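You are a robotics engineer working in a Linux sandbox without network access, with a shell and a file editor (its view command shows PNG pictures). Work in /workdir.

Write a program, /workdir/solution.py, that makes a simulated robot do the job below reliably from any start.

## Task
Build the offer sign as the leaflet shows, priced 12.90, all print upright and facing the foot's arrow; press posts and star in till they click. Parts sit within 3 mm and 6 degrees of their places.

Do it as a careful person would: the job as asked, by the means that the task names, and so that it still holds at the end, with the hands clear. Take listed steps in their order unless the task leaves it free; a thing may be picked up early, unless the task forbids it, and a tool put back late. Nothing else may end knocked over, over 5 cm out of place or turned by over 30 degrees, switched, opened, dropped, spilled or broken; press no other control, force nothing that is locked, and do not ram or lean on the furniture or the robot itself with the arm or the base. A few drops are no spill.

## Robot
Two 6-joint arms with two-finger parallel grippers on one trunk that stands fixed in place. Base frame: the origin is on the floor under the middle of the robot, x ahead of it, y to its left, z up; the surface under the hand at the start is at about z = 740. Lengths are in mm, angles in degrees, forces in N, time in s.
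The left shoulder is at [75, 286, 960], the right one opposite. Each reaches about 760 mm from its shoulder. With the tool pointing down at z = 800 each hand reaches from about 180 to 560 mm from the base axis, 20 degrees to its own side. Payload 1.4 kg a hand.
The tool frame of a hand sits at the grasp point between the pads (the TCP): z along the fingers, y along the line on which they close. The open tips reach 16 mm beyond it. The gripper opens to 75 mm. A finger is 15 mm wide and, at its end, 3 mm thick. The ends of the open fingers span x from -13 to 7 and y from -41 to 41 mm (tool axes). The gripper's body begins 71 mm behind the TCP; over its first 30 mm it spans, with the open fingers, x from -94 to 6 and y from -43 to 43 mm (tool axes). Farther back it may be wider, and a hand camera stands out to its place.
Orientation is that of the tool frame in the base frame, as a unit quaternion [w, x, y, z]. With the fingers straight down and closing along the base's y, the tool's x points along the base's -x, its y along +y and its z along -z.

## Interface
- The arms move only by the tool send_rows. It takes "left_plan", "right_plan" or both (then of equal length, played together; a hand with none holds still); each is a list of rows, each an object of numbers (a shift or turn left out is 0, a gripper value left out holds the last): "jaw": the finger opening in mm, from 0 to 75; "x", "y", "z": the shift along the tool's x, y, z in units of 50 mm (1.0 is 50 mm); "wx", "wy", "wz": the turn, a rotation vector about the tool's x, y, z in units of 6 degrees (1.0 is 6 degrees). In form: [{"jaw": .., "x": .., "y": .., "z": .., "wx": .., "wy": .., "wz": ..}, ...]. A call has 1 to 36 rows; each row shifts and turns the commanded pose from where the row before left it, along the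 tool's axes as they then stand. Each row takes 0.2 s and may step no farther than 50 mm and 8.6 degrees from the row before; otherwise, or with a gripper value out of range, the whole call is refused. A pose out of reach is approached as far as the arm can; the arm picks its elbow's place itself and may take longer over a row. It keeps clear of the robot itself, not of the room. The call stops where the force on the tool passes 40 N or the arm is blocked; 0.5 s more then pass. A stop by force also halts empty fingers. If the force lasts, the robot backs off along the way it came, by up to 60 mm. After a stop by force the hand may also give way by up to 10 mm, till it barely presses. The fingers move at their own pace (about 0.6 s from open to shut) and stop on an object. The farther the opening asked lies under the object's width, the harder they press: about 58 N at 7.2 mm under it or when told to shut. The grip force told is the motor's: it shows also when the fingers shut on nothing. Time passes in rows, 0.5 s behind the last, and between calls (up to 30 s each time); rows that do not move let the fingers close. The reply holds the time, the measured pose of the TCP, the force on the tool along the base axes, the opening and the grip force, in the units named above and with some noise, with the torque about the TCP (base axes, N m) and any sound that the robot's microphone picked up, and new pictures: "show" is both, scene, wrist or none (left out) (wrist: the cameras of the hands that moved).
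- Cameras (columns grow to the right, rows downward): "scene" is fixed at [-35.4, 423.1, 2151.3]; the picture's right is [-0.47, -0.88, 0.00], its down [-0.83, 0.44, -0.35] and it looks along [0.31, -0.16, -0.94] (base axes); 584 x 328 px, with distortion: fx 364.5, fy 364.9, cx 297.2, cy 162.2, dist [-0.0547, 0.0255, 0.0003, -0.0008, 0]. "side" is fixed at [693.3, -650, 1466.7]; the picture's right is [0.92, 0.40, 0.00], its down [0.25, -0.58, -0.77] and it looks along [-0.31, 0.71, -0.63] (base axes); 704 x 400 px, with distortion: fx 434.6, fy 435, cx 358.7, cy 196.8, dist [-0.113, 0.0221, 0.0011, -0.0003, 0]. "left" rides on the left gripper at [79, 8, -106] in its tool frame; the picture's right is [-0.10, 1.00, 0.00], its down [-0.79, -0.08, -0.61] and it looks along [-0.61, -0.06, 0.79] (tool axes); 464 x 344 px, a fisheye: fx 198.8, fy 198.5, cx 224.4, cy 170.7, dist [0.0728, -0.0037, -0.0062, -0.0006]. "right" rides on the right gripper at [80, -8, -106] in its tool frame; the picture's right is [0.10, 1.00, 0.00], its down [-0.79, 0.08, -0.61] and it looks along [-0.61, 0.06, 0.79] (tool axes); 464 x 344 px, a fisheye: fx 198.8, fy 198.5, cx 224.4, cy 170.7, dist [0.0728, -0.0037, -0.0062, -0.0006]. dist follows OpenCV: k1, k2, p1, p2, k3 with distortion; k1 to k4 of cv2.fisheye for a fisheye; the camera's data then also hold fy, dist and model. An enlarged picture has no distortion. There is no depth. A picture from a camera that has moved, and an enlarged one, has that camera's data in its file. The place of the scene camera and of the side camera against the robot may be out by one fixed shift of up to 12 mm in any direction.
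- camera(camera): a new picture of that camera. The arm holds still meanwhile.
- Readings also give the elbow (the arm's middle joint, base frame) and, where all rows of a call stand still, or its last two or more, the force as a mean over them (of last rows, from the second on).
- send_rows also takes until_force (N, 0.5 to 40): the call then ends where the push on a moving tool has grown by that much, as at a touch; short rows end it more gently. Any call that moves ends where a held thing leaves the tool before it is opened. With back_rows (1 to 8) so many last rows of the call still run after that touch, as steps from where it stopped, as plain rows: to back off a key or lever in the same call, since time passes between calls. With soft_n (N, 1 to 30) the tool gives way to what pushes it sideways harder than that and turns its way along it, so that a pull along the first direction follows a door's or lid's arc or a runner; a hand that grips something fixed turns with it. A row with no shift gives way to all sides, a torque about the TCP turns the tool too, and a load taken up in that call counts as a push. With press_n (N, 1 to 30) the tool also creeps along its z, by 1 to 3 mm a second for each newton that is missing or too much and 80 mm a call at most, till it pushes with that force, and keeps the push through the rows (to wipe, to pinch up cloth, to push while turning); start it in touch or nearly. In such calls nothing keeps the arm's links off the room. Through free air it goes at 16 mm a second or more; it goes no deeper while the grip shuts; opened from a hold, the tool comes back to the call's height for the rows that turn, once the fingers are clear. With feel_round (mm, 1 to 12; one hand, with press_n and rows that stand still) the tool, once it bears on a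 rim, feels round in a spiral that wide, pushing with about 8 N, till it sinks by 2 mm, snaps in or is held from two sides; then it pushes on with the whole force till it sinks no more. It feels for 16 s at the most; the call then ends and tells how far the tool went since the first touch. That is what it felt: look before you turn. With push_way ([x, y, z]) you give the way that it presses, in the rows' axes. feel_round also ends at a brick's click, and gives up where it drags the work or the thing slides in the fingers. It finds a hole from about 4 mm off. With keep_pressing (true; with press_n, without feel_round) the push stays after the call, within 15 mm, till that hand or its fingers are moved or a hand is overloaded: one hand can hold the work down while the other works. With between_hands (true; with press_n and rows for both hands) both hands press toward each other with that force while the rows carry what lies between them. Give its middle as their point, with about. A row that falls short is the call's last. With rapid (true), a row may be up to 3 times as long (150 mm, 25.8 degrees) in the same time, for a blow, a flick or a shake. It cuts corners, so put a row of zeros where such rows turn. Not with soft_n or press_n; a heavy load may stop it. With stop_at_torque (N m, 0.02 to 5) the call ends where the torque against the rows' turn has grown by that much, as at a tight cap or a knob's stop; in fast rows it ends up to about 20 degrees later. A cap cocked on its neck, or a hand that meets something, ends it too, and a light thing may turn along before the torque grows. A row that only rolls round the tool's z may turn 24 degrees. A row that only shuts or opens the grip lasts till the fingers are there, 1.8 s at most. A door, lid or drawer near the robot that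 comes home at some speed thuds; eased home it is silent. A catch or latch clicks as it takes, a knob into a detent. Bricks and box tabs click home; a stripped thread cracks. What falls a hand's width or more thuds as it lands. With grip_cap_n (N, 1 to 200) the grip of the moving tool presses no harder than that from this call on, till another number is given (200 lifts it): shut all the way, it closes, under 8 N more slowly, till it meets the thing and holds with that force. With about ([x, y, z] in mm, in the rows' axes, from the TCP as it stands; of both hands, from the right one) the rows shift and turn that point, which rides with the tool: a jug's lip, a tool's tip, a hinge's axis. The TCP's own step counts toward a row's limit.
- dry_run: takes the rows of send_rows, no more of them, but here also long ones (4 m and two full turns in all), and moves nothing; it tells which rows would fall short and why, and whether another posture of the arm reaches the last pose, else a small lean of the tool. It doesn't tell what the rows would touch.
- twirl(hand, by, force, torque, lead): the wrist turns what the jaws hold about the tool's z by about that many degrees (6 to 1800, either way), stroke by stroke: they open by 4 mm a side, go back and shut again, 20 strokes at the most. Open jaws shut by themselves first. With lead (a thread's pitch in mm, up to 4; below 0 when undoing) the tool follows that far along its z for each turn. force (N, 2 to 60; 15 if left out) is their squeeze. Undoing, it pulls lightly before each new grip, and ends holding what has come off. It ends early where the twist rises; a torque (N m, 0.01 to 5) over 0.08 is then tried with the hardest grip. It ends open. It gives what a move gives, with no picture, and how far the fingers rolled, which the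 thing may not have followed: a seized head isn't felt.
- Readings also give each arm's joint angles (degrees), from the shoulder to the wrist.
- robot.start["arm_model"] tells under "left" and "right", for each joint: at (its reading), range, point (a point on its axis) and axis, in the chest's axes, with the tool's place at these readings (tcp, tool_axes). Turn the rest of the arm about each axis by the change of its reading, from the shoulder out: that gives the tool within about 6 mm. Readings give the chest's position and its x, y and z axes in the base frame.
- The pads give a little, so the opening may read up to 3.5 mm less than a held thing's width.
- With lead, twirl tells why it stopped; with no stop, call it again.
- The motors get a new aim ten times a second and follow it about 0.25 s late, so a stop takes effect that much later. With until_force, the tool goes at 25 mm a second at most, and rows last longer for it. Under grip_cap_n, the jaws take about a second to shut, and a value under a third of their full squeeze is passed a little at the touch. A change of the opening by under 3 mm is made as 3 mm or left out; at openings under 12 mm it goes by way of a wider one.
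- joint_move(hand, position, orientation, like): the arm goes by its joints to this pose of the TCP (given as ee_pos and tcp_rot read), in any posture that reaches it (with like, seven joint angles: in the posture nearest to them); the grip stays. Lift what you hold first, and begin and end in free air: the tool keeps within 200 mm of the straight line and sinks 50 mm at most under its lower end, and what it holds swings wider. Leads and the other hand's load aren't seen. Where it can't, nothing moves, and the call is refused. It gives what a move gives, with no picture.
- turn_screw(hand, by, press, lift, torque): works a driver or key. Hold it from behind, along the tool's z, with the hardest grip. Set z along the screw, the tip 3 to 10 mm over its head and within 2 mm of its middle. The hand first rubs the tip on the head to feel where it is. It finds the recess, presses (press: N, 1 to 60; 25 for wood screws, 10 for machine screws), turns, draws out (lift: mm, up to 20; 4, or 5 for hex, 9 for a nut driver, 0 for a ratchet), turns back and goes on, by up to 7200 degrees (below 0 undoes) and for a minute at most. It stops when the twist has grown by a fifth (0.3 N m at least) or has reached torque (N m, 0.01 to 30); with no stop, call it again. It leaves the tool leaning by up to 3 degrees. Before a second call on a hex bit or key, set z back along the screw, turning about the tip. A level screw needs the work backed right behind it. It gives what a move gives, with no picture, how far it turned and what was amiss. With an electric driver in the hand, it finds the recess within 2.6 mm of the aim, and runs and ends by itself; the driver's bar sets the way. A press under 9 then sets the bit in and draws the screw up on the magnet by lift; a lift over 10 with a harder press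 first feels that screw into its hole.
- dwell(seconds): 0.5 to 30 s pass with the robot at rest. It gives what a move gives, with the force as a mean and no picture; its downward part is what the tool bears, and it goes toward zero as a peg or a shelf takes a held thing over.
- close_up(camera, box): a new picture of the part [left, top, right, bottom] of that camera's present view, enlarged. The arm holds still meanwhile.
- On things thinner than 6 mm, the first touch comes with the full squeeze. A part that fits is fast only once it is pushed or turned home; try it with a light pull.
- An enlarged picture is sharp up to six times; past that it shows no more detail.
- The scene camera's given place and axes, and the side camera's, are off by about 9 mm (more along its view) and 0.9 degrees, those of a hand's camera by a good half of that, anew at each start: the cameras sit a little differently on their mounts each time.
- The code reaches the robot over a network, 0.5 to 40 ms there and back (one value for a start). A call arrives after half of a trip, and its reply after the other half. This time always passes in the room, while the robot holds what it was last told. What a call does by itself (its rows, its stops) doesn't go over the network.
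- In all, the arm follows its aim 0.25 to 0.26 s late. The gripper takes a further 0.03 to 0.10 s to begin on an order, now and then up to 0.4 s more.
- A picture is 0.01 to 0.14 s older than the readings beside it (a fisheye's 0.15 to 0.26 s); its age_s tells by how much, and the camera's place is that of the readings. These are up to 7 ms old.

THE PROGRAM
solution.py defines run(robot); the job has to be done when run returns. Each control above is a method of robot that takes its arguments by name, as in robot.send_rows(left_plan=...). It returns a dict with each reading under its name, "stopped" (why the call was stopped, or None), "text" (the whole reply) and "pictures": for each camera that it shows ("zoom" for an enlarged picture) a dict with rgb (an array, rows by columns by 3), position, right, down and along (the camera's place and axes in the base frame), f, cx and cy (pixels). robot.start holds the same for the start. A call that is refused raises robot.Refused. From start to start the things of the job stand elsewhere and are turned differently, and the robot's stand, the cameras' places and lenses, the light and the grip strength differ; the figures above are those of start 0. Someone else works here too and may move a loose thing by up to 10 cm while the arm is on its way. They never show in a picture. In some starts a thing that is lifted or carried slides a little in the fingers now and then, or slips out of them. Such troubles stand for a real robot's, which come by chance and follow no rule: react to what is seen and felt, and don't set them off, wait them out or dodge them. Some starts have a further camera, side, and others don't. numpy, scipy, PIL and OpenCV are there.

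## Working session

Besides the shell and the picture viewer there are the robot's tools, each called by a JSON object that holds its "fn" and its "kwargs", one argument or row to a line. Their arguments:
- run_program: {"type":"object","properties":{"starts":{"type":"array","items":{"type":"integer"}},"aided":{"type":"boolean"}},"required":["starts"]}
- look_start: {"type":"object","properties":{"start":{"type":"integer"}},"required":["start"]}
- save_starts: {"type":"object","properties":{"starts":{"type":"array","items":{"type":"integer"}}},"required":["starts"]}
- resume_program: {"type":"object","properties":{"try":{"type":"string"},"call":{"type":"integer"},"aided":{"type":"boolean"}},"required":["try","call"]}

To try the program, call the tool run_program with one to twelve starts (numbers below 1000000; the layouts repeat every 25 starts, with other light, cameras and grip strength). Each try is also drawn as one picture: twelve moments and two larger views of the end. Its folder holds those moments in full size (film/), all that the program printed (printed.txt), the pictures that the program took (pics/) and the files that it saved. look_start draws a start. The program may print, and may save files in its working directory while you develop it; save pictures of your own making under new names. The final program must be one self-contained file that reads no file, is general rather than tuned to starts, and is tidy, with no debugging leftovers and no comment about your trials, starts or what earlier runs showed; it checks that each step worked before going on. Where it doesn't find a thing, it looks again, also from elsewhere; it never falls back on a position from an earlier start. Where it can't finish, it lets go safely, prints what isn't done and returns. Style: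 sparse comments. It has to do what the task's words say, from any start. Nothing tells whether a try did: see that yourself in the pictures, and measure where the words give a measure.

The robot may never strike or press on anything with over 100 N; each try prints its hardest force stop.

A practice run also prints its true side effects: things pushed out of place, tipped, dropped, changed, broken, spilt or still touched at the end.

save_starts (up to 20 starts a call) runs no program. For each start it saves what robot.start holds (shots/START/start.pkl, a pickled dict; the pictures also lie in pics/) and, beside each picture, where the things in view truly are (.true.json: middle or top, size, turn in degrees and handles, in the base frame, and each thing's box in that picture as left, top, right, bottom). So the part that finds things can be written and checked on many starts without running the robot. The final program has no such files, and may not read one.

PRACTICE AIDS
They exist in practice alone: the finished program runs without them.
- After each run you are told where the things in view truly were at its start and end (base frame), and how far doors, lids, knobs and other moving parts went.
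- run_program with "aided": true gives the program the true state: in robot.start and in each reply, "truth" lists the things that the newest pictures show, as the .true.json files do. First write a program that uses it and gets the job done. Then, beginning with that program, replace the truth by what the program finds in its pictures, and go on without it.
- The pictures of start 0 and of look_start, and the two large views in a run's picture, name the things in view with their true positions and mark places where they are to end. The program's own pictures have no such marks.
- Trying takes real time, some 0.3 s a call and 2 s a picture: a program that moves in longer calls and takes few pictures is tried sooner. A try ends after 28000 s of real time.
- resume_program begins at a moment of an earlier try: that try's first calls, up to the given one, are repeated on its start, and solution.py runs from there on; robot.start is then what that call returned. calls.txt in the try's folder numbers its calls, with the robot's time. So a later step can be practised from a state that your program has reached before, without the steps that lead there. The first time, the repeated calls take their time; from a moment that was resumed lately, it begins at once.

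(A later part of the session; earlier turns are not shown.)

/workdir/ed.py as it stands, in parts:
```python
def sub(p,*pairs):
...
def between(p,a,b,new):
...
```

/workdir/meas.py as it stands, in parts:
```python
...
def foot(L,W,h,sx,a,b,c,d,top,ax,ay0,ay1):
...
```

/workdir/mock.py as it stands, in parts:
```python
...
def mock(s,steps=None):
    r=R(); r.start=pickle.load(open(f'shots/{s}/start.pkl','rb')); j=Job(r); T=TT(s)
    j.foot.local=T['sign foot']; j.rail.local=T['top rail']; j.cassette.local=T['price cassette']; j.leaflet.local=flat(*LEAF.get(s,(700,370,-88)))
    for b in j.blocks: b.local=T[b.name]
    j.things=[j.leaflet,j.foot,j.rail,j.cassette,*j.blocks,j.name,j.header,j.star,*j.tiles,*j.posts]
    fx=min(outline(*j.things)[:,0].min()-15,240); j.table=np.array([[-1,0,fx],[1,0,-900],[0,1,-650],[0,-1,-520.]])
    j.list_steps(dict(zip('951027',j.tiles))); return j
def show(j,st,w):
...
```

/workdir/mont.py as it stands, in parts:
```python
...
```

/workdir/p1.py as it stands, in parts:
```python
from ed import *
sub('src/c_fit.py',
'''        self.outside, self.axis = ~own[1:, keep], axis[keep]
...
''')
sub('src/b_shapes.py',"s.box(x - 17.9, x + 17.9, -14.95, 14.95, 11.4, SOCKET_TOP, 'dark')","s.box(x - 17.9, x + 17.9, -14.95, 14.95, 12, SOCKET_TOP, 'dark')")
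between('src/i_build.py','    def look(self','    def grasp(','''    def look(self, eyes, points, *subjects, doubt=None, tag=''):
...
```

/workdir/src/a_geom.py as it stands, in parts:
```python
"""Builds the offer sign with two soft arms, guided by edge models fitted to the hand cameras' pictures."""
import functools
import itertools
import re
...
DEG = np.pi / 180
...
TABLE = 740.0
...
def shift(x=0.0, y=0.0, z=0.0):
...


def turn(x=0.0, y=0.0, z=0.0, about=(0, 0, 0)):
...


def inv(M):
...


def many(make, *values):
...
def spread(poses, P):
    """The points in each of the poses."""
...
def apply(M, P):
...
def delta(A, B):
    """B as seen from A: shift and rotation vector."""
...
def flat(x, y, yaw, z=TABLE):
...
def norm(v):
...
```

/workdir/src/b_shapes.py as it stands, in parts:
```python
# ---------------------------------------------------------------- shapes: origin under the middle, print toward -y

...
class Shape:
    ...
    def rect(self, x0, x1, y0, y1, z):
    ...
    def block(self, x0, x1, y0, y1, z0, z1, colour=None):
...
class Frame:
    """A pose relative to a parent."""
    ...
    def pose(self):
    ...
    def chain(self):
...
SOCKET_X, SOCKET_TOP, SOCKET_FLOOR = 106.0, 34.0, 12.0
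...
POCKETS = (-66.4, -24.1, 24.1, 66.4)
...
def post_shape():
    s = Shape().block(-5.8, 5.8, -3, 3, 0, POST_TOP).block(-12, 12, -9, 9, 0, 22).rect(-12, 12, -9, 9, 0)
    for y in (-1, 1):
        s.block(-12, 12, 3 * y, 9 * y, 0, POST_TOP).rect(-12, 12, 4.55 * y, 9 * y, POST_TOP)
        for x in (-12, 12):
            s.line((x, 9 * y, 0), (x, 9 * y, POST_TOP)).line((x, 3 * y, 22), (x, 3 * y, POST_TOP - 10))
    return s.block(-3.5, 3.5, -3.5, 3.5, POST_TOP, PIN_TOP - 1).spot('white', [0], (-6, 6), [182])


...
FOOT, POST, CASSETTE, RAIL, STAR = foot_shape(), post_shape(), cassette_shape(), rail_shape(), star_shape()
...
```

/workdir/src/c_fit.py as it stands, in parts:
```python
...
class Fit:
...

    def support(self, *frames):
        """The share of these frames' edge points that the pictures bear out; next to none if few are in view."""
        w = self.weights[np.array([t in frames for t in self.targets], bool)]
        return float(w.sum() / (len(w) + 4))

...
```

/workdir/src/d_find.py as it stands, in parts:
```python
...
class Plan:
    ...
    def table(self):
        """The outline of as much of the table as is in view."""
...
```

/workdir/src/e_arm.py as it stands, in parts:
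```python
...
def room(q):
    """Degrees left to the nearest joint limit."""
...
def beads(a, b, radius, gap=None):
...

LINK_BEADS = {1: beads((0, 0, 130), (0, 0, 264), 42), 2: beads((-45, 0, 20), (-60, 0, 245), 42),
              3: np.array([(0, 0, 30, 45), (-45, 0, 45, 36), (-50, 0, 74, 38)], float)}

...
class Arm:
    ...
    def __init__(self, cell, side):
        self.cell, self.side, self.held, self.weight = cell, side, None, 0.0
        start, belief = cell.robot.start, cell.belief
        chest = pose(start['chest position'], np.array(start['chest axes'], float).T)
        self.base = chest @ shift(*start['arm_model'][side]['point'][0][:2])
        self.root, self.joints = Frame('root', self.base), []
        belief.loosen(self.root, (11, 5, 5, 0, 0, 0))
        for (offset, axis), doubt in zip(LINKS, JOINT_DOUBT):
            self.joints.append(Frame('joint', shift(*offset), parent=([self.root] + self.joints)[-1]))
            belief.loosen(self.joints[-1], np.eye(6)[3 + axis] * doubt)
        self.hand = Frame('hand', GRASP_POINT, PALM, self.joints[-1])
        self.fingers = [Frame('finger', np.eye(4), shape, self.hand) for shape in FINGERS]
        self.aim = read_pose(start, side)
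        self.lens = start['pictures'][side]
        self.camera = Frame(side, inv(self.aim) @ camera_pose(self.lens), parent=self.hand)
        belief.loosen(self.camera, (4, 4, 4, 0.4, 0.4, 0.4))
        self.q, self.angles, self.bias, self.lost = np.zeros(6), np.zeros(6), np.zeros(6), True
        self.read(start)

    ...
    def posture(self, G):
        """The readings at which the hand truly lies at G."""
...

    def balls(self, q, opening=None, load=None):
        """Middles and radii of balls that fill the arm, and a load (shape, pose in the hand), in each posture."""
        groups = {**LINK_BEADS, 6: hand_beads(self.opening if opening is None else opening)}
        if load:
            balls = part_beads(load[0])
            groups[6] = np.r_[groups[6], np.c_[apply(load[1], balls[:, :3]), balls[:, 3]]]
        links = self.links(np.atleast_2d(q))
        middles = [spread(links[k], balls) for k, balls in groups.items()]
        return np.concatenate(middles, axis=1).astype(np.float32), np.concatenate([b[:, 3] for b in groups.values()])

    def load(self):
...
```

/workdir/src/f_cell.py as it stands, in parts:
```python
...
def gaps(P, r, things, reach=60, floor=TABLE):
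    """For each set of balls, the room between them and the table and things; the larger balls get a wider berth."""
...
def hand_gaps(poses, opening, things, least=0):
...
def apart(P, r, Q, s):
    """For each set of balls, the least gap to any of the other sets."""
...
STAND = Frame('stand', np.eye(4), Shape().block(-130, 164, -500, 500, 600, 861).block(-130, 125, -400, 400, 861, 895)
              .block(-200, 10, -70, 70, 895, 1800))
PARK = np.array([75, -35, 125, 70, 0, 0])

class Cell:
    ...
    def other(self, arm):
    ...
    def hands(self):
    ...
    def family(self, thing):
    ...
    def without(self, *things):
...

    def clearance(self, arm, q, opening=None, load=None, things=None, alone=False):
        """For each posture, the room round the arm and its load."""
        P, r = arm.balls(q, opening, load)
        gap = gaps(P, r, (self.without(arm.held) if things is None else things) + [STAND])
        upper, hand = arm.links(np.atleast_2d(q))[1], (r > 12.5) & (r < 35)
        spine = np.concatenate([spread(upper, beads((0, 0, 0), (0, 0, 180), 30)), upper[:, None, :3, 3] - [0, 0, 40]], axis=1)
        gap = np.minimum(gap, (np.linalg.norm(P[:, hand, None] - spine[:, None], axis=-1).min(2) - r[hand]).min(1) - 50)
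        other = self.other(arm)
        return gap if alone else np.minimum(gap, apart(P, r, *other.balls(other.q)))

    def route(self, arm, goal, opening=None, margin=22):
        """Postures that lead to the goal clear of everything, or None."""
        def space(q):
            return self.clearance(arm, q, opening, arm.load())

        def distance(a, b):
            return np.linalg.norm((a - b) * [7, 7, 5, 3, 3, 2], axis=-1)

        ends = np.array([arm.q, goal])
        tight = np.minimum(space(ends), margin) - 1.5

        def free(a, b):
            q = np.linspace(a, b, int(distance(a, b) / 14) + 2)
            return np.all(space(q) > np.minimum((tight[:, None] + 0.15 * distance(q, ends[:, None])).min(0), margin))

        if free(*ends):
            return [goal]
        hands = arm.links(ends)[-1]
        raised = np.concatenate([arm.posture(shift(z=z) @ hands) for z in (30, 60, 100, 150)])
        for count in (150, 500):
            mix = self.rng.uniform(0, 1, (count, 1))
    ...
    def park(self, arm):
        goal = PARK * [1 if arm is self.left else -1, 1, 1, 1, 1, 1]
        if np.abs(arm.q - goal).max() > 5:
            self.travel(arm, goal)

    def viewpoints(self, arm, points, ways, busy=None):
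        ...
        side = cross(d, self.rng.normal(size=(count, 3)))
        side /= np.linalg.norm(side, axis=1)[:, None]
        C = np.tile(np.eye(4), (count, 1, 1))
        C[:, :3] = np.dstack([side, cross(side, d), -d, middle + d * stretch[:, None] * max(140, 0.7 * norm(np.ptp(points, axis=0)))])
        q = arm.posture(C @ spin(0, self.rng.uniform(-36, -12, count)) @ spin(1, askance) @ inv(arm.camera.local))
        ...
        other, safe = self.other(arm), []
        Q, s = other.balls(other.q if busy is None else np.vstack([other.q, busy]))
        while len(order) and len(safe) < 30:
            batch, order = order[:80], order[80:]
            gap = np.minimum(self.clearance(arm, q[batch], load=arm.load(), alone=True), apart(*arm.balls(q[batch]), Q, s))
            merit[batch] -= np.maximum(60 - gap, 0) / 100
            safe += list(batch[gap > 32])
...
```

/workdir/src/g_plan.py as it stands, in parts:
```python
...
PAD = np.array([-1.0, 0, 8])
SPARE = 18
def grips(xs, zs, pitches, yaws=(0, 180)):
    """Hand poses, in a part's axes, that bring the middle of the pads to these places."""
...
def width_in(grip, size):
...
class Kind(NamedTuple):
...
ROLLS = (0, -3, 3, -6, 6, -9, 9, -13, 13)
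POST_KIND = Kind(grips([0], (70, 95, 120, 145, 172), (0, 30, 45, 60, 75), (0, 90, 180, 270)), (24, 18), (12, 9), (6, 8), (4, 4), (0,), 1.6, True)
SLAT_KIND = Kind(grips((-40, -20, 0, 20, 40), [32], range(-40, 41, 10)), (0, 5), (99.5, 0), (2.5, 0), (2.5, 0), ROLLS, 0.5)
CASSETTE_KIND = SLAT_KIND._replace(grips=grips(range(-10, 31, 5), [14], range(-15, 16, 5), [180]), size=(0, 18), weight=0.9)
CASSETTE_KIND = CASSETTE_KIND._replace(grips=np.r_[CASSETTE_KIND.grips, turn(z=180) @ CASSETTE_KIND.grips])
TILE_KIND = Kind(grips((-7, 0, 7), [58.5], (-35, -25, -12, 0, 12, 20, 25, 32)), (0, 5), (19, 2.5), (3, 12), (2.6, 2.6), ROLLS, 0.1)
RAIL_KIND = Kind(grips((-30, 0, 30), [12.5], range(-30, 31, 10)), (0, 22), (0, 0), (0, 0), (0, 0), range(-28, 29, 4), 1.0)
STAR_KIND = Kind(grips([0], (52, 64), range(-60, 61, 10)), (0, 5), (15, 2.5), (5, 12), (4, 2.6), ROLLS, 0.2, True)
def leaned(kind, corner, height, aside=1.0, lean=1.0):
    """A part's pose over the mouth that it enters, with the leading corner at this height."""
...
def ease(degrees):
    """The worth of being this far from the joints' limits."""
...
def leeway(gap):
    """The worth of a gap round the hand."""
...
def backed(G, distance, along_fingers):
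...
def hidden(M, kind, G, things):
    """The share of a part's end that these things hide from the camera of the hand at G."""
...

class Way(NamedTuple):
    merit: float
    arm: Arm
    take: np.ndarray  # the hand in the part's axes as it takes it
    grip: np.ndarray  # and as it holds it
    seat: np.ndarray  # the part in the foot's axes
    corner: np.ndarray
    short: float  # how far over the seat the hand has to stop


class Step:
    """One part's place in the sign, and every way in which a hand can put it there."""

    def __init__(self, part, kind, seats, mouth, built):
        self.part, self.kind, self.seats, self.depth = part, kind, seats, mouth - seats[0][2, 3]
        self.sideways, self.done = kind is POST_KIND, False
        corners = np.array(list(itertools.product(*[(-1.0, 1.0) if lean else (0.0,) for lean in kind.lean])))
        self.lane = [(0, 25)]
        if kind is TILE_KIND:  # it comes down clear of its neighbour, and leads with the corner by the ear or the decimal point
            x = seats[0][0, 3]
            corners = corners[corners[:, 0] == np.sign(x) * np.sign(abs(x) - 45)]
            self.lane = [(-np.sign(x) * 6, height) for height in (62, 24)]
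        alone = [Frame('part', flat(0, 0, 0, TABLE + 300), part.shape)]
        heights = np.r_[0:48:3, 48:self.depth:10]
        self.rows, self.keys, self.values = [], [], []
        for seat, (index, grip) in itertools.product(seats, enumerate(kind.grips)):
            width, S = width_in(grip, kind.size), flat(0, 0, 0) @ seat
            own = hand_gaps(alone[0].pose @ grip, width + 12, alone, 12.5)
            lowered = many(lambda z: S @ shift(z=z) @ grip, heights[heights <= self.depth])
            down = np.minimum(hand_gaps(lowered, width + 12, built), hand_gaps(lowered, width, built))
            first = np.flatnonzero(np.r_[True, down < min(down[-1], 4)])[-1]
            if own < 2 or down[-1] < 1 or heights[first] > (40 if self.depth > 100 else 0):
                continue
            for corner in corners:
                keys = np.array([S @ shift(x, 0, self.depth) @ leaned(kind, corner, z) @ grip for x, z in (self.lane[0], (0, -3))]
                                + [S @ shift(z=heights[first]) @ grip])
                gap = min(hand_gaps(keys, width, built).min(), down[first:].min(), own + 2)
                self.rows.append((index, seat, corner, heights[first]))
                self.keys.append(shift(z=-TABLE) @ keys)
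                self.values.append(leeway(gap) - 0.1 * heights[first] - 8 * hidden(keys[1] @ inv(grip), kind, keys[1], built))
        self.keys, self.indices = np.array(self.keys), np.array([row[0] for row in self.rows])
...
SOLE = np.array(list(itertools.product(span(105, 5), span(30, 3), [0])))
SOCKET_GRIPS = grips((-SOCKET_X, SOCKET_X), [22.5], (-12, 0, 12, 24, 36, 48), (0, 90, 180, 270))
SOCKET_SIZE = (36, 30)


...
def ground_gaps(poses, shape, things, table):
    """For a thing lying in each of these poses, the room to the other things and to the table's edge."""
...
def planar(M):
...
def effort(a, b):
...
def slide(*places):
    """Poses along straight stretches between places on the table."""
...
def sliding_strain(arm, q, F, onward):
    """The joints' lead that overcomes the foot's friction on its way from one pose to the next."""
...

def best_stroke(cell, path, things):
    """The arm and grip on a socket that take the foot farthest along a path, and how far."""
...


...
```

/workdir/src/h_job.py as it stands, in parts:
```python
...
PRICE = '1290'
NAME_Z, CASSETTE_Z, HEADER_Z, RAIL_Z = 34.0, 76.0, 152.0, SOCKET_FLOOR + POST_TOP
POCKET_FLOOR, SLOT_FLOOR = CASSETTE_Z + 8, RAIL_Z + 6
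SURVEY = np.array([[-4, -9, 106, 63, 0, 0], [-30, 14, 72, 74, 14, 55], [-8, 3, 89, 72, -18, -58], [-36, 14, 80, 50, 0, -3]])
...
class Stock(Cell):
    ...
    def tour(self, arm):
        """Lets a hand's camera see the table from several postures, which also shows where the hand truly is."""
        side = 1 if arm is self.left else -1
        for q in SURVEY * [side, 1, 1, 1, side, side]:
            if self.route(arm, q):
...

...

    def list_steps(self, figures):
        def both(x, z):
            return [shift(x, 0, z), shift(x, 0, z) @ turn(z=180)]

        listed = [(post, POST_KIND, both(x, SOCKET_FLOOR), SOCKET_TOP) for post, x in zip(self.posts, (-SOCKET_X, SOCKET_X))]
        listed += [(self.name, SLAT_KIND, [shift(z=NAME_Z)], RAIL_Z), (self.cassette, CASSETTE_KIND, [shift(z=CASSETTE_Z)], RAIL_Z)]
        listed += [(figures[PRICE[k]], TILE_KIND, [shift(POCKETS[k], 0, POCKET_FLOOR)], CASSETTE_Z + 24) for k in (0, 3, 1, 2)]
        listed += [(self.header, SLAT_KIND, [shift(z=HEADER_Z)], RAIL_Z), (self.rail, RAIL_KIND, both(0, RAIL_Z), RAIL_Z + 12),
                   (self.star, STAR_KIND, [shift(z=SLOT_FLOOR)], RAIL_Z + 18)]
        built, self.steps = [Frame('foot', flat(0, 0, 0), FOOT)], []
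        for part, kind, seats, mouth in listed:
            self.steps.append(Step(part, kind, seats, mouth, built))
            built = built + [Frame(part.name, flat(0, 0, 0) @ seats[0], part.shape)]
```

View /workdir/v/m.png

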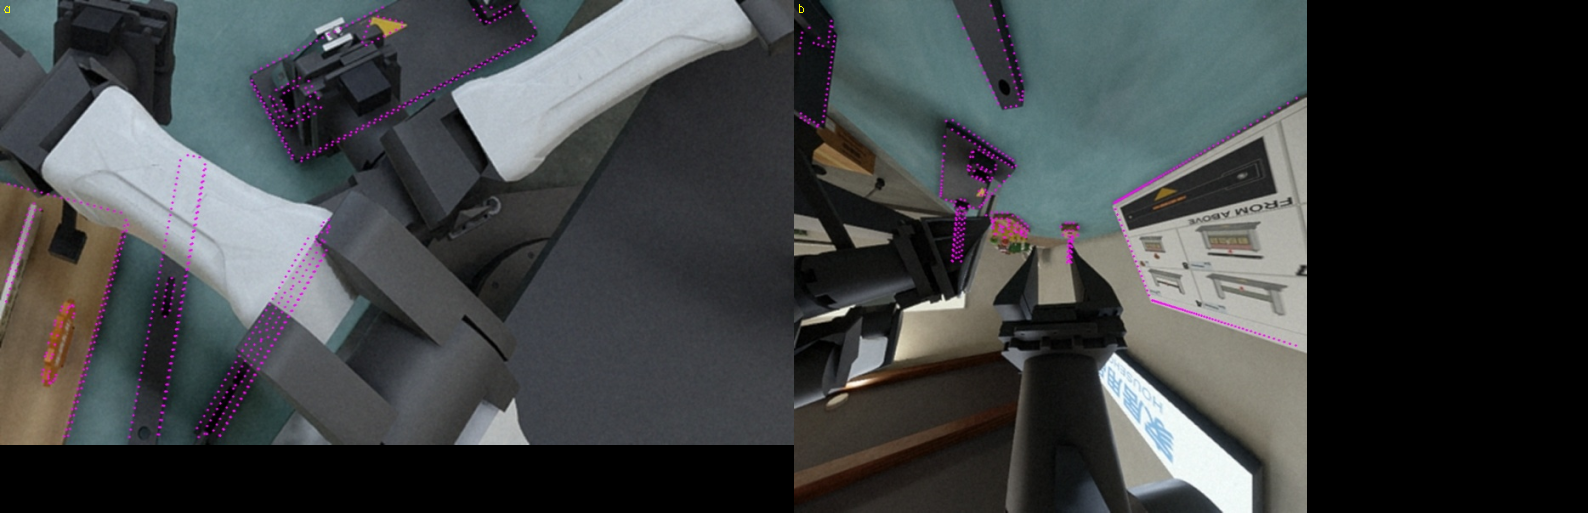

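```bash
cd /workdir && python3 mont.py v/m.png 3 0.75 runs/030_start9/o_037*.jpg runs/030_start9/o_038*.jpg runs/033_start9/o_*held*.jpg runs/030_start9/o_039*.jpg runs/030_start9/o_040*.jpg  runs/033_start9/o_*hover_right.jpg
```

```text
(no output)
```

View /workdir/v/m.png

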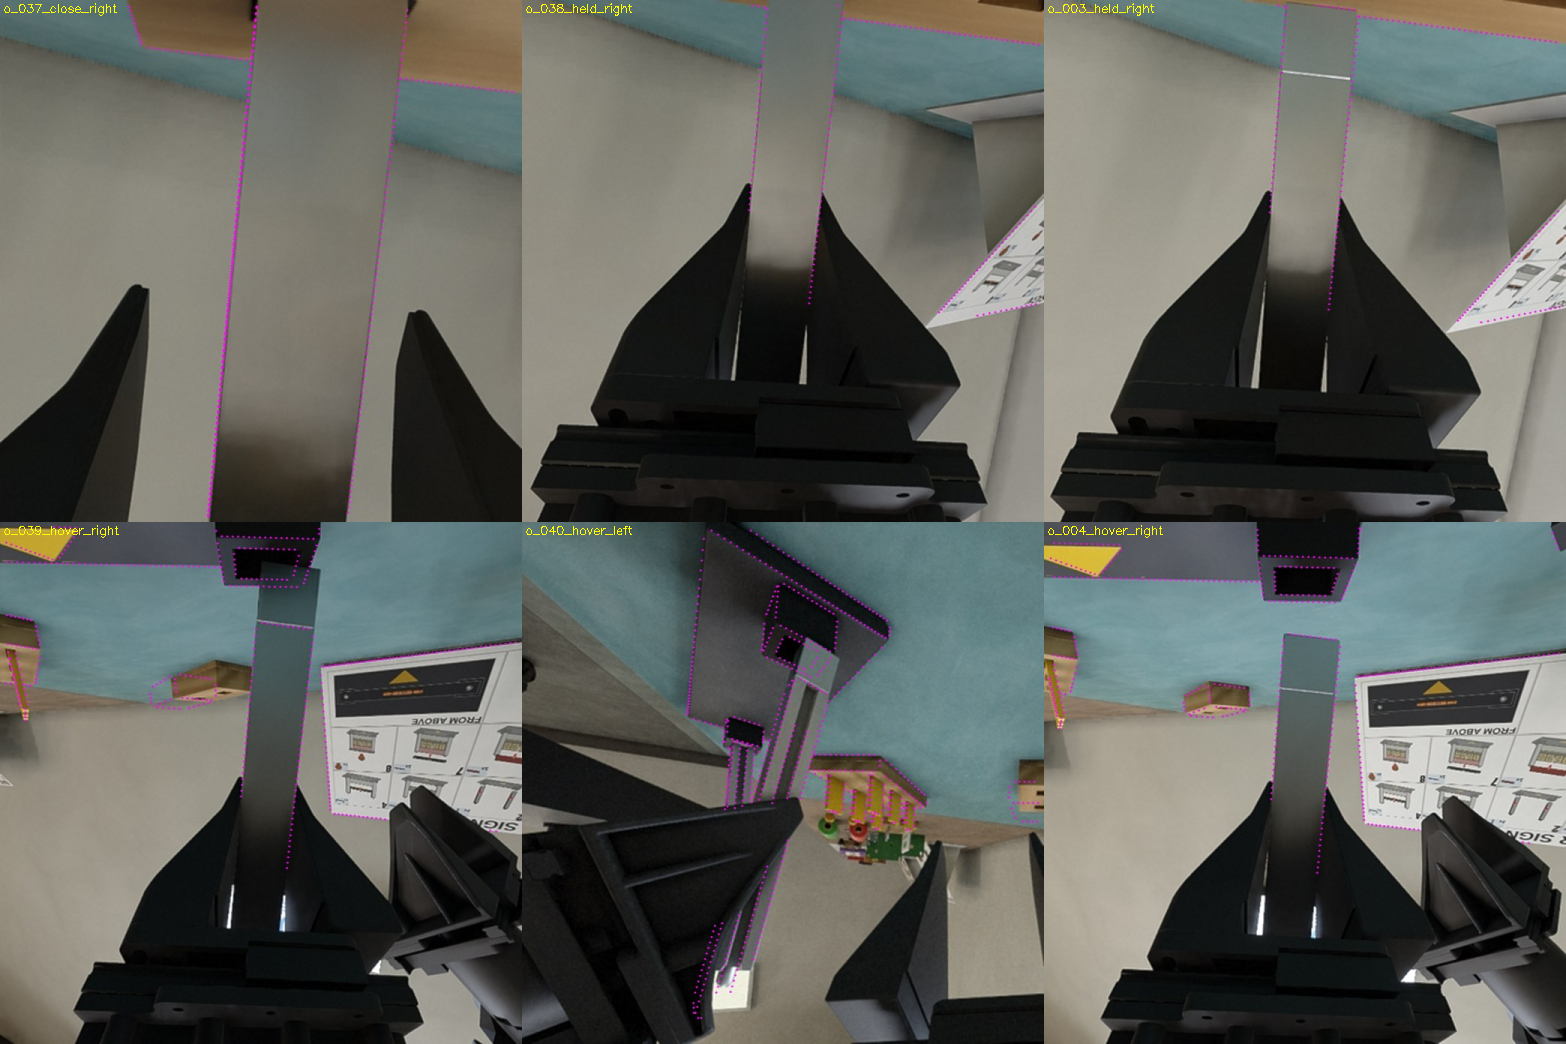

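```bash
cd /workdir
cat > p2.py <<'E'
from ed import *
sub('src/a_geom.py','import functools\n','import copy\nimport functools\n')
sub('src/b_shapes.py',
".block(-12, 12, -9, 9, 0, 22).rect(-12, 12, -9, 9, 0)\n",".block(-12, 12, -9, 9, 0, 22).rect(-12, 12, -9, 9, 0).rect(-12, 12, -9, 9, 22)\n")
between('src/c_fit.py','    def support(self',None,'''    def share(self, frames):
        return np.array([t in frames for t in self.targets], bool)

    def support(self, *frames):
        """The share of these frames' edge points that the pictures bear out; next to none if few are in view."""
        w = self.weights[self.share(frames)]
        return float(w.sum() / (len(w) + 4))

    def weakest(self, *frames):
        """The same for the edges along each axis, the least; a thing slid along one axis still fits that one."""
        axis = np.concatenate([e.axis for e in self.sets])
        groups = [self.weights[self.share(frames) & (axis == k)] for k in range(3)]
        return min([self.support(*frames)] + [(w.sum() + 4) / (len(w) + 4) for w in groups])

    def evidence(self, *frames):
        return float(np.sum(self.weights[self.share(frames)] - 0.3))
''')
sub('src/e_arm.py',
'''LINK_BEADS = {1: beads((0, 0, 130), (0, 0, 264), 42), 2: beads((-45, 0, 20), (-60, 0, 245), 42),
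''','''SHOULDER = beads((0, 0, 0), (0, 0, 90), 48)
LINK_BEADS = {1: beads((0, 0, 130), (0, 0, 264), 44), 2: beads((-45, 0, 20), (-60, 0, 245), 42),
''',
'''    def balls(self, q, opening=None, load=None):''','''    def balls(self, q, opening=None, load=None, shoulder=False):''',
'''        if load:
            balls = part_beads''','''        if shoulder:
            groups[1] = np.r_[SHOULDER, groups[1]]
        if load:
            balls = part_beads''',
'''        self.cell, self.side, self.held, self.weight = cell, side, None, 0.0
''','''        self.cell, self.side, self.held, self.weight = cell, side, None, 0.0
        self.mirror = np.array([1, 1, 1, 1, 1, 1] if side == 'left' else [-1, 1, 1, 1, -1, -1])
''')
sub('src/f_cell.py',
'''PARK = np.array([75, -35, 125, 70, 0, 0])''','''PARK, LOADED_PARK = np.array([[85, -12, 112, 77, 0, 0], [92, -12, 85, 82, 0, 0]])''',
'''    def clearance(self, arm, q, opening=None, load=None, things=None, alone=False):
        """For each posture, the room round the arm and its load."""
''','''    def clearance(self, arm, q, opening=None, load=None, things=None, alone=False):
        """For each posture, the room round the arm and its load; alone: once the other arm is parked."""
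''',
'''        return gap if alone else np.minimum(gap, apart(P, r, *other.balls(other.q)))
''','''        if alone:
            return np.minimum(gap, apart(P, r, *other.balls(PARK * other.mirror, shoulder=True)))
        return np.minimum(gap, apart(*arm.balls(q, opening, load, True), *other.balls(other.q, shoulder=True)))
''',
'''        tight = np.minimum(space(ends), margin) - 1.5
''','''        tight = np.minimum(space(ends), margin) - 1.5
        if tight[1] < -6 or room(goal) < -5:
            return None
''',
'''        goal = PARK * [1 if arm is self.left else -1, 1, 1, 1, 1, 1]
''','''        goal = (LOADED_PARK if arm.held else PARK) * arm.mirror
''',
'''other.balls(other.q if busy is None else np.vstack([other.q, busy]))''','''other.balls(other.q if busy is None else np.vstack([other.q, busy]), load=other.load(), shoulder=True)''',
'''            gap = np.minimum(self.clearance(arm, q[batch], load=arm.load(), alone=True), apart(*arm.balls(q[batch]), Q, s))
''','''            gap = self.clearance(arm, q[batch], load=arm.load(), alone=True)
            gap = np.minimum(gap, apart(*arm.balls(q[batch], shoulder=True), Q, s))
''')
sub('src/h_job.py',
'''        side = 1 if arm is self.left else -1
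        for q in SURVEY * [side, 1, 1, 1, side, side]:''','''        for q in SURVEY * arm.mirror:''')
between('src/h_job.py','    def list_steps(self',None,'''    def list_steps(self, figures):
        def both(x, z):
            return [shift(x, 0, z), shift(x, 0, z) @ turn(z=180)]

        near, far = sorted(self.posts, key=lambda post: min(norm((post.pose - arm.base)[:2, 3]) for arm in self.arms))
        sockets = both(-SOCKET_X, SOCKET_FLOOR) + both(SOCKET_X, SOCKET_FLOOR)
        built = [Frame('foot', flat(0, 0, 0), FOOT)] + [Frame('post', flat(0, 0, 0) @ seat, POST) for seat in sockets[::2]]
        first = Step(near, POST_KIND, sockets, SOCKET_TOP, built)
        self.steps = [first, copy.copy(first)]
        self.steps[1].part = far
        listed = [(self.name, SLAT_KIND, [shift(z=NAME_Z)], RAIL_Z), (self.cassette, CASSETTE_KIND, [shift(z=CASSETTE_Z)], RAIL_Z)]
        listed += [(figures[PRICE[k]], TILE_KIND, [shift(POCKETS[k], 0, POCKET_FLOOR)], CASSETTE_Z + 24) for k in (0, 3, 1, 2)]
        listed += [(self.header, SLAT_KIND, [shift(z=HEADER_Z)], RAIL_Z), (self.rail, RAIL_KIND, both(0, RAIL_Z), RAIL_Z + 12),
                   (self.star, STAR_KIND, [shift(z=SLOT_FLOOR)], RAIL_Z + 18)]
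        for part, kind, seats, mouth in listed:
            self.steps.append(Step(part, kind, seats, mouth, built))
            built = built + [Frame(part.name, flat(0, 0, 0) @ seats[0], part.shape)]
''')
sub('src/g_plan.py',
'''POST_KIND = Kind(grips([0], (70, 95, 120, 145, 172), (0, 30, 45, 60, 75), (0, 90, 180, 270)), (24, 18), (12, 9), (6, 8), (4, 4), (0,), 1.6, True)''',
'''POST_GRIPS = grips([0], (70, 95, 120, 145, 172), (0, 15, 30, 45, 58, 70, 82), (0, 90, 180, 270))
POST_KIND = Kind(POST_GRIPS, (24, 18), (12, 9), (6, 8), (4, 4), (0,), 1.6, True)''')
between('src/g_plan.py','class Way(','# ------------','''class Way(NamedTuple):
    merit: float
    arm: Arm
    index: int  # of the grip
    take: np.ndarray  # the hand in the part's axes as it takes it
    grip: np.ndarray  # and as it holds it
    seat: np.ndarray  # the part in the foot's axes
    corner: np.ndarray
    short: float  # how far over the seat the hand has to stop


class Step:
    """One part's place in the sign, and every way in which a hand can put it there."""

    def __init__(self, part, kind, seats, mouth, built):
        self.part, self.kind, self.depth, self.built = part, kind, mouth - seats[0][2, 3], built
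        self.sideways, self.way, self.entered, self.clicked, self.done = kind is POST_KIND, None, False, False, False
        corners = np.array(list(itertools.product(*[(-1.0, 1.0) if lean else (0.0,) for lean in kind.lean])))
        self.lane = [(0, 40 if kind.clicks else 25)]
        if kind is TILE_KIND:  # it comes down clear of its neighbour, and leads with the corner by the ear or the decimal point
            x = seats[0][0, 3]
            corners = corners[corners[:, 0] == np.sign(x) * np.sign(abs(x) - 45)]
            self.lane = [(-np.sign(x) * 6, height) for height in (62, 24)]
        alone = [Frame('part', flat(0, 0, 0, TABLE + 300), part.shape)]
        heights = np.r_[0:48:3, 48:self.depth:10]
        self.rows, self.keys, self.values = [], [], []
        for index, grip in enumerate(kind.grips):
            width = width_in(grip, kind.size)
            own = hand_gaps(alone[0].pose @ grip, width + 12, alone, 12.5)
            for seat in seats if own >= 2 else ():
                S = flat(0, 0, 0) @ seat
                others = [f for f in built if f.shape is not part.shape or norm((f.pose - S)[:3, 3]) > 1]
                lowered = many(lambda z: S @ shift(z=z) @ grip, heights[heights <= self.depth])
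                down = np.minimum(hand_gaps(lowered, width + 12, others), hand_gaps(lowered, width, others))
                first = np.flatnonzero(np.r_[True, down < min(down[-1], 4)])[-1]
                if down[-1] < 1 or heights[first] > (40 if self.depth > 100 else 0):
                    continue
                for corner in corners:
                    keys = np.array([S @ shift(x, 0, self.depth) @ leaned(kind, corner, z) @ grip for x, z in (self.lane[0], (0, -3))]
                                    + [S @ shift(z=heights[first]) @ grip])
                    gap = min(hand_gaps(keys, width, others).min(), down[first:].min(), own + 2)
                    self.rows.append((index, seat, corner, heights[first]))
                    self.keys.append(shift(z=-TABLE) @ keys)
                    self.values.append(leeway(gap) - 0.1 * heights[first] - 8 * hidden(keys[1] @ inv(grip), kind, keys[1], others))
        self.keys, self.allowed = np.array(self.keys), np.ones(len(self.rows), bool)
        self.indices, self.seats = (np.array([row[k] for row in self.rows]) for k in (0, 1))
        pads, pitches = spread(kind.grips, PAD[None])[:, 0], np.arccos(-kind.grips[:, 2, 2]) / DEG
        self.values = self.values - (0.03 * pitches + 0.03 * np.abs(pads[:, 0]) + 0.03 * pads[:, 2])[self.indices]
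        wrists = spread(kind.grips, np.array([(-44.0, 0, -240)]))[:, 0]
        self.feeble = kind.clicks & (np.linalg.norm((wrists - pads)[:, :2], axis=1) > 100)  # the wrist gives before it clicks

    def takes(self, cell, arm, ignore=()):
        """For each grip, how well this arm can take the part where it stands, and the hand's pose for it."""
        kind, here, worth = self.kind, self.part.pose, np.full(len(self.kind.grips), -np.inf)
        if self.part.parent in cell.hands():
            worth[self.way.index] = 12 if arm.held is self.part else -np.inf
            return worth, kind.grips
        rolls = np.array([0] if self.entered else kind.rolls)
        takes = np.array([[turn(x=roll, about=apply(grip, PAD)) @ grip for roll in rolls] for grip in kind.grips])
        G = here @ takes
        q = arm.posture(np.stack([G, backed(G, 40, self.sideways), shift(z=25) @ G], axis=2))
        merit = ease(room(q).min(-1) + 3) - (0.15 * abs(rolls) if kind is RAIL_KIND else 0.5 * abs(rolls) + 0.05 * rolls ** 2)
        things, best = cell.without(self.part, *ignore), merit.argmax(1)
        for k in np.unique(self.indices):
            for r in np.argsort(-merit[k])[:5]:
                if merit[k, r] + 5 > worth[k]:
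                    gap = cell.clearance(arm, q[k, r], width_in(kind.grips[k], kind.size) + SPARE, things=things, alone=True).min()
                    if merit[k, r] + leeway(gap) > worth[k]:
                        worth[k], best[k] = merit[k, r] + leeway(gap), r
        return worth - self.feeble * (15 if self.entered else 2), takes[np.arange(len(best)), best]

    def merits(self, arm, taking, feet):
        """For each pose of the foot, the merit of each row."""
        static = self.values + taking[self.indices]
        merits, rows = np.full((len(feet), len(static)), -np.inf), np.flatnonzero(np.isfinite(static) & self.allowed)
        for k in range(0, len(feet) if len(rows) else 0, 100):
            q = arm.posture(feet[k:k + 100, None, None] @ self.keys[rows][:, 2 * self.entered::2])
            merits[k:k + 100, rows] = static[rows] + ease(room(q).min(-1))
        return merits

    def best(self, cell, foot, offers, things):
        """The best way that is also clear of these things, given each arm's takes; or None."""
        best = None
        for arm, (taking, takes) in offers.items():
            merits = self.merits(arm, taking, foot[None])[0]
            for k in np.argsort(-merits)[:40]:
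                if merits[k] + 5 > (best.merit if best else -np.inf):
                    index, seat, corner, short = self.rows[k]
                    q = arm.posture(foot @ self.keys[k][2 * self.entered:])
                    P, r = arm.balls(q)
                    links = gaps(apply(flat(0, 0, 0) @ inv(foot), P[:, r > 35]), r[r > 35], self.built)
                    merit = merits[k] + leeway(min(cell.clearance(arm, q, 30, things=things, alone=True).min() / 2.5, links.min()))
                    if merit > (best.merit if best else -np.inf):
                        best = Way(merit, arm, index, takes[index], self.kind.grips[index], seat, corner, short)
        return best


''')
sub('src/g_plan.py',
'''SOCKET_GRIPS = grips((-SOCKET_X, SOCKET_X), [22.5], (-12, 0, 12, 24, 36, 48), (0, 90, 180, 270))
SOCKET_SIZE = (36, 30)
''','''

class Handle(NamedTuple):
    thing: Frame
    grip: np.ndarray  # in that thing's axes
    on_foot: np.ndarray
    width: float
    sideways: bool


def handles(cell, foot, posts):
    """The grips by which the foot can be slid: on an empty socket, or low on one of these fast posts."""
    found, sign = [], cell.family(foot)[1:]
    for grip in grips((-SOCKET_X, SOCKET_X), [22.5], (-12, 0, 12, 24, 36, 48), (0, 90, 180, 270)):
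        found.append(Handle(foot, grip, grip, width_in(grip, (36, 30)), False))
    for post, grip in itertools.product(posts, grips([0], (55, 75), (45, 58, 70), (0, 90, 180, 270))):
        found.append(Handle(post, grip, inv(foot.pose) @ post.pose @ grip, width_in(grip, POST_KIND.size), True))
    return [h for h in found if hand_gaps(np.array([backed(foot.pose @ h.on_foot, back, h.sideways) for back in (0, 20, 40)]),
                                          h.width + SPARE, sign).min() > 2]
''')
between('src/g_plan.py','def best_stroke(',None,'''def best_stroke(cell, path, handles, things):
    """The arm and handle that take the foot farthest along a path, and how far."""
    best = (-np.inf, None, None, 0)
    for arm, handle in itertools.product([arm for arm in cell.arms if not arm.held], handles):
        q = arm.posture(np.r_[[backed(path[0] @ handle.on_foot, 45, handle.sideways)], path @ handle.on_foot])
        count, q = np.argmin(np.r_[room(q[1:]) > 3, False]) * (room(q[0]) > 0), q[1:]
        bonus = 2 * min(0.95, -handle.on_foot[2, 2])
        if count > 1 and count + bonus > best[0]:
            aims = q[:count - 1] + [sliding_strain(arm, *a) for a in zip(q[:count - 1], path, path[1:])]
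            gap = cell.clearance(arm, q[:count], handle.width + 20, things=things, alone=True)
            free = (room(aims) > -5) & (gaps(*arm.balls(aims), [STAND], floor=0) > 0)
            count = np.argmin(np.r_[np.r_[True, free] & (gap > 6), False])
            if count > 1 and count + bonus > best[0]:
                best = (count + bonus, arm, handle, count)
    return best[1:]


def slide_path(cell, foot, goal, handles, things):
    """A clear path for the foot that the arms can take it along, or None."""
    start = planar(foot.pose)
    middles = np.array(list(itertools.product(range(300, 700, 45), range(-180, 271, 45), start[2] + np.arange(0, 360, 25.7))))
    middles = middles[np.argsort(effort(start, middles) + effort(middles, goal))][:500]
    least = min(ground_gaps(foot.pose, FOOT, things, cell.table) - 2, 18)
    paths = itertools.chain([slide(start, goal)], (slide(start, middle, goal) for middle in middles))
    clear = (p for p in paths if np.all(ground_gaps(p, FOOT, things, cell.table) > np.minimum(least + np.arange(len(p)) / 2, 18)))
    for path in itertools.islice(clear, 50):
        rest = path
        for _ in range(4):
            count = best_stroke(cell, rest, handles, things)[2]
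            if count == len(rest):
                return path
            if count < 4:
                break
            rest = rest[count - 2:]
    return None


def want(merit, enough):
    return np.clip(enough - merit, 0, 60) ** 2 / 6


class Outlook:
    """How hard the steps that are left would be with the foot at one place or another."""

    def __init__(self, cell, loose):
        self.cell, self.steps = cell, [step for step in cell.steps if not step.done]
        self.offers, self.things = {}, {}
        for k, step in enumerate(self.steps):
            gone = [s.part for s in self.steps[:k + 1]] + cell.family(cell.foot) + loose
            self.offers[step] = {arm: step.takes(cell, arm, gone) for arm in cell.arms}
            self.things[step] = cell.without(*gone)
        self.posts = [step for step in self.steps if step.kind is POST_KIND]
        self.sides = (1, -1) if len(self.posts) == 2 and not any(step.entered for step in self.posts) else (0,)

    def share_out(self, side):
        """Gives the first post the socket on this side."""
        for step, sign in zip(self.posts, (side, -side)) if side else ():
            step.allowed = step.seats[:, 0, 3] * sign > 0

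    def total(self, loss_of, loss):
        """Adds up the steps' losses, and leaves the sockets shared out in the better way for the first place."""
        for step in self.steps[:len(self.posts) - 1:-1] if self.posts else self.steps[::-1]:
            loss = loss + loss_of(step, loss < loss.min() + 60)
        either = []
        for side in self.sides:
            self.share_out(side)
            either.append(sum((loss_of(step, loss < loss.min() + 200) for step in self.posts), loss))
        self.share_out(self.sides[np.argmin(either, axis=0)[0]])
        return np.min(either, axis=0)

    def rough(self, feet, loss):
        def loss_of(step, alive):
            lost = np.full(len(feet), np.inf)
            lost[alive] = want(np.max([step.merits(arm, taking, feet[alive]).max(1) for arm, (taking, _) in self.offers[step].items()], axis=0), 18)
            return lost

        return self.total(loss_of, loss)

    def exact(self, feet, loss):
        def loss_of(step, _):
            ways = [step.best(self.cell, F, self.offers[step], self.things[step]) for F in feet]
            return want(np.array([way.merit if way else -np.inf for way in ways]), 23)

        return self.total(loss_of, loss)

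    def places(self, things):
        """Places for the foot, the best first, with their losses."""
        places = np.array(list(itertools.product(range(270, 520, 25), range(-150, 226, 25), range(0, 360, 10))))
        feet = np.array([flat(*p) for p in places])
        gap = ground_gaps(feet, FOOT, things, self.cell.table)
        cost = 0.04 * effort(places, planar(self.cell.foot.pose)) + 0.05 * np.maximum(70 - gap, 0) + np.where(gap < 22, np.inf, 0)
        loss, order = self.rough(feet, cost), []
        for k in np.argsort(loss)[:np.isfinite(loss).sum()]:
            if len(order) < 40 and np.all(effort(places[order], places[k]) > 28):
                order.append(k)
        loss = self.exact(feet[order], cost[order])
        return [(places[order[k]], loss[k] - cost[order[k]]) for k in np.argsort(loss)]
''')
E
python3 p2.py && cat > t2.py <<'E'
from mock import *
for s in map(int,sys.argv[1:]):
    t0=time.time(); j=mock(s); t1=time.time(); things=j.without(j.foot,j.rail); O=Outlook(j,[j.rail]); P=O.places(things); t2=time.time(); H=handles(j,j.foot,[])
    for k in range(min(len(P),12)):
        path=slide_path(j,j.foot,P[k][0],H,things)
        if path is not None: break
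    out=[]
    while path is not None:
        a,g,n=best_stroke(j,path,H,things); out.append((a.side[0],int(n))); path=path[n-2:] if n<len(path) else None
    F=flat(*P[k][0]); here=O.exact(j.foot.pose[None],np.zeros(1)); O.exact(F[None],np.zeros(1))
    W=[st.best(j,F,O.offers[st],O.things[st]) for st in j.steps]
    print(s,planar(j.foot.pose).round(),'L%.0f ->'%here[0],k,P[k][0],'L%.0f'%P[k][1],out,'t %.0f %.0f %.0f'%(t1-t0,t2-t1,time.time()-t2),' | '.join(show(j,st,w) for st,w in zip(j.steps,W) if not w or w.merit<16 or norm(delta(w.take,w.grip)[3:])>1 or st.sideways),flush=True)
E
sed -i 's/\[1,0,-900\]/[1,0,-955]/' mock.py
(python3 t2.py 0 1 2 3 4 5 6 > v/a.txt &  python3 t2.py 7 8 9 10 11 12 > v/b.txt; wait; cat v/a.txt v/b.txt)
```

```text
0 [ 600.  -85. -161.] L3658 -> 0 [295 125 260] L17 [('r', 64), ('l', 10)] t 3 3 1 post r m24 x0 z145 y90 p15 r0 s0 | post r m22 x0 z95 y180 p58 r0 s0
1 [463.  50.  78.] L2414 -> 0 [320 100 100] L15 [('l', 26)] t 3 8 0 post r m22 x0 z95 y180 p70 r0 s0 | post r m18 x0 z172 y180 p82 r0 s0 | name l m16 x40 z32 y180 p-0 r0 s36 | tile r m20 x-7 z58 y-0 p25 r3 s0 | head l m25 x-20 z32 y180 p20 r3 s0
2 [467. 113.  90.] L2415 -> 0 [320 100 100] L11 [('l', 20)] t 3 6 0 post r m20 x0 z172 y90 p45 r0 s0 | post r m21 x0 z120 y90 p45 r0 s0 | name l m16 x40 z32 y180 p-0 r0 s36
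3 [529. 158. -24.] L3611 -> 0 [345 100 290] L44 [('l', 28)] t 3 4 0 post r m22 x0 z95 y90 p58 r0 s0 | post r m15 x0 z145 y90 p58 r0 s0 | name l m14 x-40 z32 y-0 p-0 r0 s36 | head l m17 x0 z32 y-0 p20 r9 s0 | top  r m15 x30 z12 y-0 p-30 r0 s0
4 [549.  43. 147.] L3600 -> 0 [345  75 250] L8 [('l', 38)] t 3 5 0 post r m24 x0 z145 y90 p30 r0 s0 | post r m22 x0 z95 y-0 p58 r0 s0
5 [340.  16.  43.] L2447 -> 0 [295  75 280] L15 [('l', 38)] t 3 9 1 post r m20 x0 z172 y90 p45 r0 s0 | post r m20 x0 z145 y90 p45 r0 s0
6 [ 546. -121.  163.] L3600 -> 0 [320 100 100] L15 [('l', 44)] t 3 11 1 post r m20 x0 z172 y90 p45 r0 s0 | post r m20 x0 z172 y90 p58 r0 s0 | name l m16 x40 z32 y180 p-0 r0 s36 | head l m18 x0 z32 y180 p20 r9 s0
7 [535. 142.  51.] L3704 -> 0 [320 175  80] L21 [('l', 30)] t 3 3 0 post r m24 x0 z145 y90 p30 r0 s0 | post l m18 x0 z120 y-0 p45 r0 s0 | name l m16 x40 z32 y180 p-0 r0 s36 | tile l m19 x-7 z58 y-0 p25 r3 s0 | tile l m20 x-7 z59 y-0 p12 r3 s0
8 [487.  -2. 169.] L2400 -> 0 [345  25 250] L12 [('l', 29)] t 3 3 0 post r m22 x0 z95 y90 p58 r0 s0 | post r m24 x0 z145 y90 p30 r0 s0
9 [540.  65.  58.] L6000 -> 0 [345  25  70] L15 [('r', 27)] t 3 5 1 post r m19 x0 z172 y90 p58 r0 s0 | post r m22 x0 z95 y90 p70 r0 s0
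10 [545. 202.  86.] L5420 -> 0 [420  50  30] L656 [('l', 33)] t 3 2 0 post r m24 x0 z145 y90 p30 r0 s0 | post NONE | name l m7 x40 z32 y180 p-10 r0 s30 | pric l m14 x30 z14 y180 p-10 r3 s9
11 [421. 118.  89.] L1221 -> 0 [295  75  90] L12 [('l', 18)] t 3 5 0 post r m20 x0 z172 y90 p45 r0 s0 | post r m24 x0 z145 y90 p30 r0 s0 | name l m16 x40 z32 y180 p-0 r0 s36
12 [ 723. -119.  173.] L6000 -> 9 [370  75 280] L41 [] t 3 2 12 post r m24 x0 z145 y90 p30 r0 s0 | post r m22 x0 z95 y-0 p58 r0 s0 | name l m8 x-40 z32 y-0 p-0 r0 s36
```

```bash
cd /workdir && python3 mont.py v/m.png 2 1.35 shots/10/pics/*scene.png shots/12/pics/*scene.png; cat > t9.py <<'E'
from mock import *
for s in (10,12):
    j=mock(s); print([(t.name,planar(t.pose).round().tolist()) for t in j.things if t.parent is None], j.table[0])
E
python3 t9.py
```

```text
[('leaflet', [675.0, 355.0, -88.0]), ('foot', [545.0, 202.0, 86.0]), ('top rail', [496.0, -155.0, 77.0]), ('price cassette', [278.0, 302.0, -89.0]), ('slat block', [387.0, 280.0, -92.0]), ('tile block', [341.0, -222.0, -78.0]), ('post block', [632.0, -297.0, -102.0])] [ -1.   0. 240.]
[('leaflet', [655.0, 372.0, -88.0]), ('foot', [723.0, -119.0, 173.0]), ('top rail', [399.0, 44.0, 173.0]), ('price cassette', [376.0, 324.0, -95.0]), ('slat block', [495.0, 272.0, -85.0]), ('tile block', [418.0, -190.0, -89.0]), ('post block', [572.0, -398.0, -64.0])] [ -1.   0. 240.]
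```

View /workdir/v/m.png

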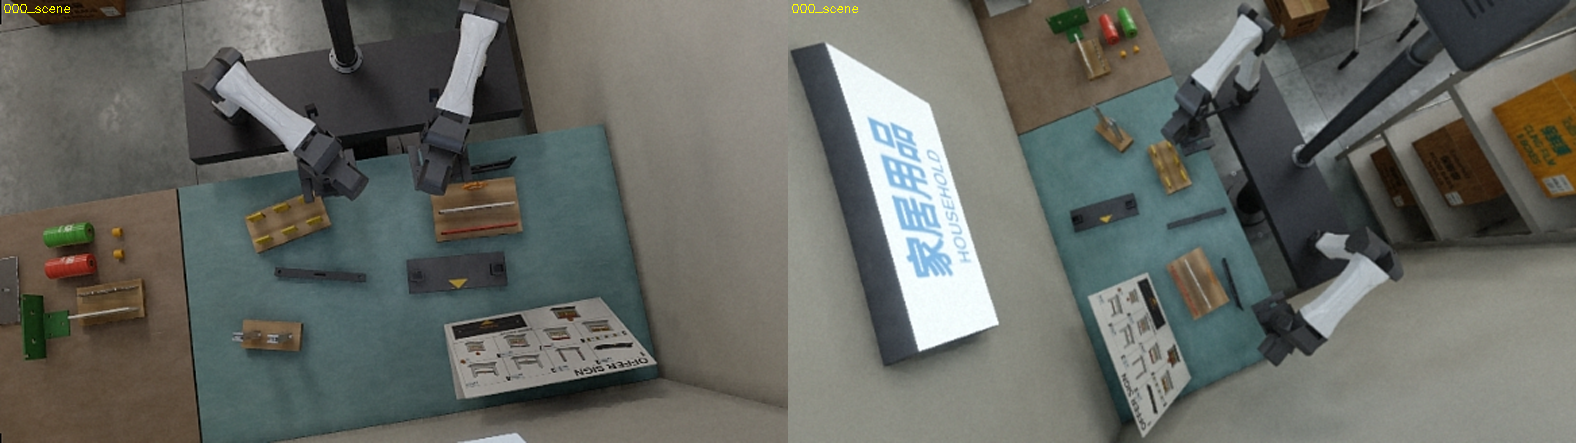

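```bash
cd /workdir && cat > t9.py <<'E'
from mock import *
j=mock(12); things=j.without(j.foot,j.rail); H=handles(j,j.foot,[]); print(len(H))
O=Outlook(j,[j.rail]); P=O.places(things); print([(p.tolist(),round(l)) for p,l in P[:6]])
start=planar(j.foot.pose); goal=P[0][0]
print(ground_gaps(slide(start,goal),FOOT,things,j.table).round())
middles = np.array(list(itertools.product(range(300, 700, 45), range(-180, 271, 45), start[2] + np.arange(0, 360, 25.7))))
middles = middles[np.argsort(effort(start, middles) + effort(middles, goal))][:500]
g=np.array([ground_gaps(slide(start,m,goal),FOOT,things,j.table).min() for m in middles]); print(np.sort(g)[-10:], middles[g.argmax()])
for m in middles[g>18][:6]:
    p=slide(start,m,goal); a,h,n=best_stroke(j,p,H,things); print(m,len(p),a and a.side,n, best_stroke(j,p[max(n-2,0):],H,things)[2])
j=mock(10); things=j.without(j.foot,j.rail); O=Outlook(j,[j.rail])
places = np.array(list(itertools.product(range(270, 520, 15), range(-100, 150, 15), range(0, 360, 10)))); feet=np.array([flat(*p) for p in places])
gap=ground_gaps(feet,FOOT,things,j.table)
for lo in (22,14,8):
    L=O.rough(feet,np.where(gap<lo,np.inf,0)); k=np.argsort(L)[:12]; E=O.exact(feet[k],np.zeros(12)); print(lo,[(places[i].tolist(),int(gap[i]),int(L[i]),int(e)) for i,e in zip(k,E)][:7])
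E
python3 t9.py
```

```text
48
[([295, 75, 270], 9), ([320, 75, 280], 12), ([320, 75, 260], 18), ([345, 75, 290], 20), ([295, 25, 270], 21), ([370, 100, 310], 22)]
[110. 113. 107. 101.  96.  90.  84.  76.  69.  62.  55.  48.  41.  34.  28.  21.  15.   9.   4.   1.  -5.  -9.  -9.  -9.  -9.  -9.  -9.  -9.  -9.  -9.  -9.  -9.  -9.
  -9.  -9.  -9.  -9.  -9.  -9.  -9.  -9.  -9.  -9.  -9.  -9.  -9.  -9.  -9.  -9.  -9.  -9.  -9.  -9.  -9.  -6.  -2.   1.   5.  10.  15.  19.  25.  29.  25.  22.]
[-6.82 -6.46 -5.16 -4.21 -4.13 -3.9  -2.08 -2.03 -2.02 -0.92] [570.  -90.  481.4]Traceback (most recent call last):
  File "/workdir/t9.py", line 15, in <module>
    L=O.rough(feet,np.where(gap<lo,np.inf,0)); k=np.argsort(L)[:12]; E=O.exact(feet[k],np.zeros(12)); print(lo,[(places[i].tolist(),int(gap[i]),int(L[i]),int(e)) for i,e in zip(k,E)][:7])
                                                                                                                                                ~~~^^^^^^
OverflowError: cannot convert float infinity to integer
```

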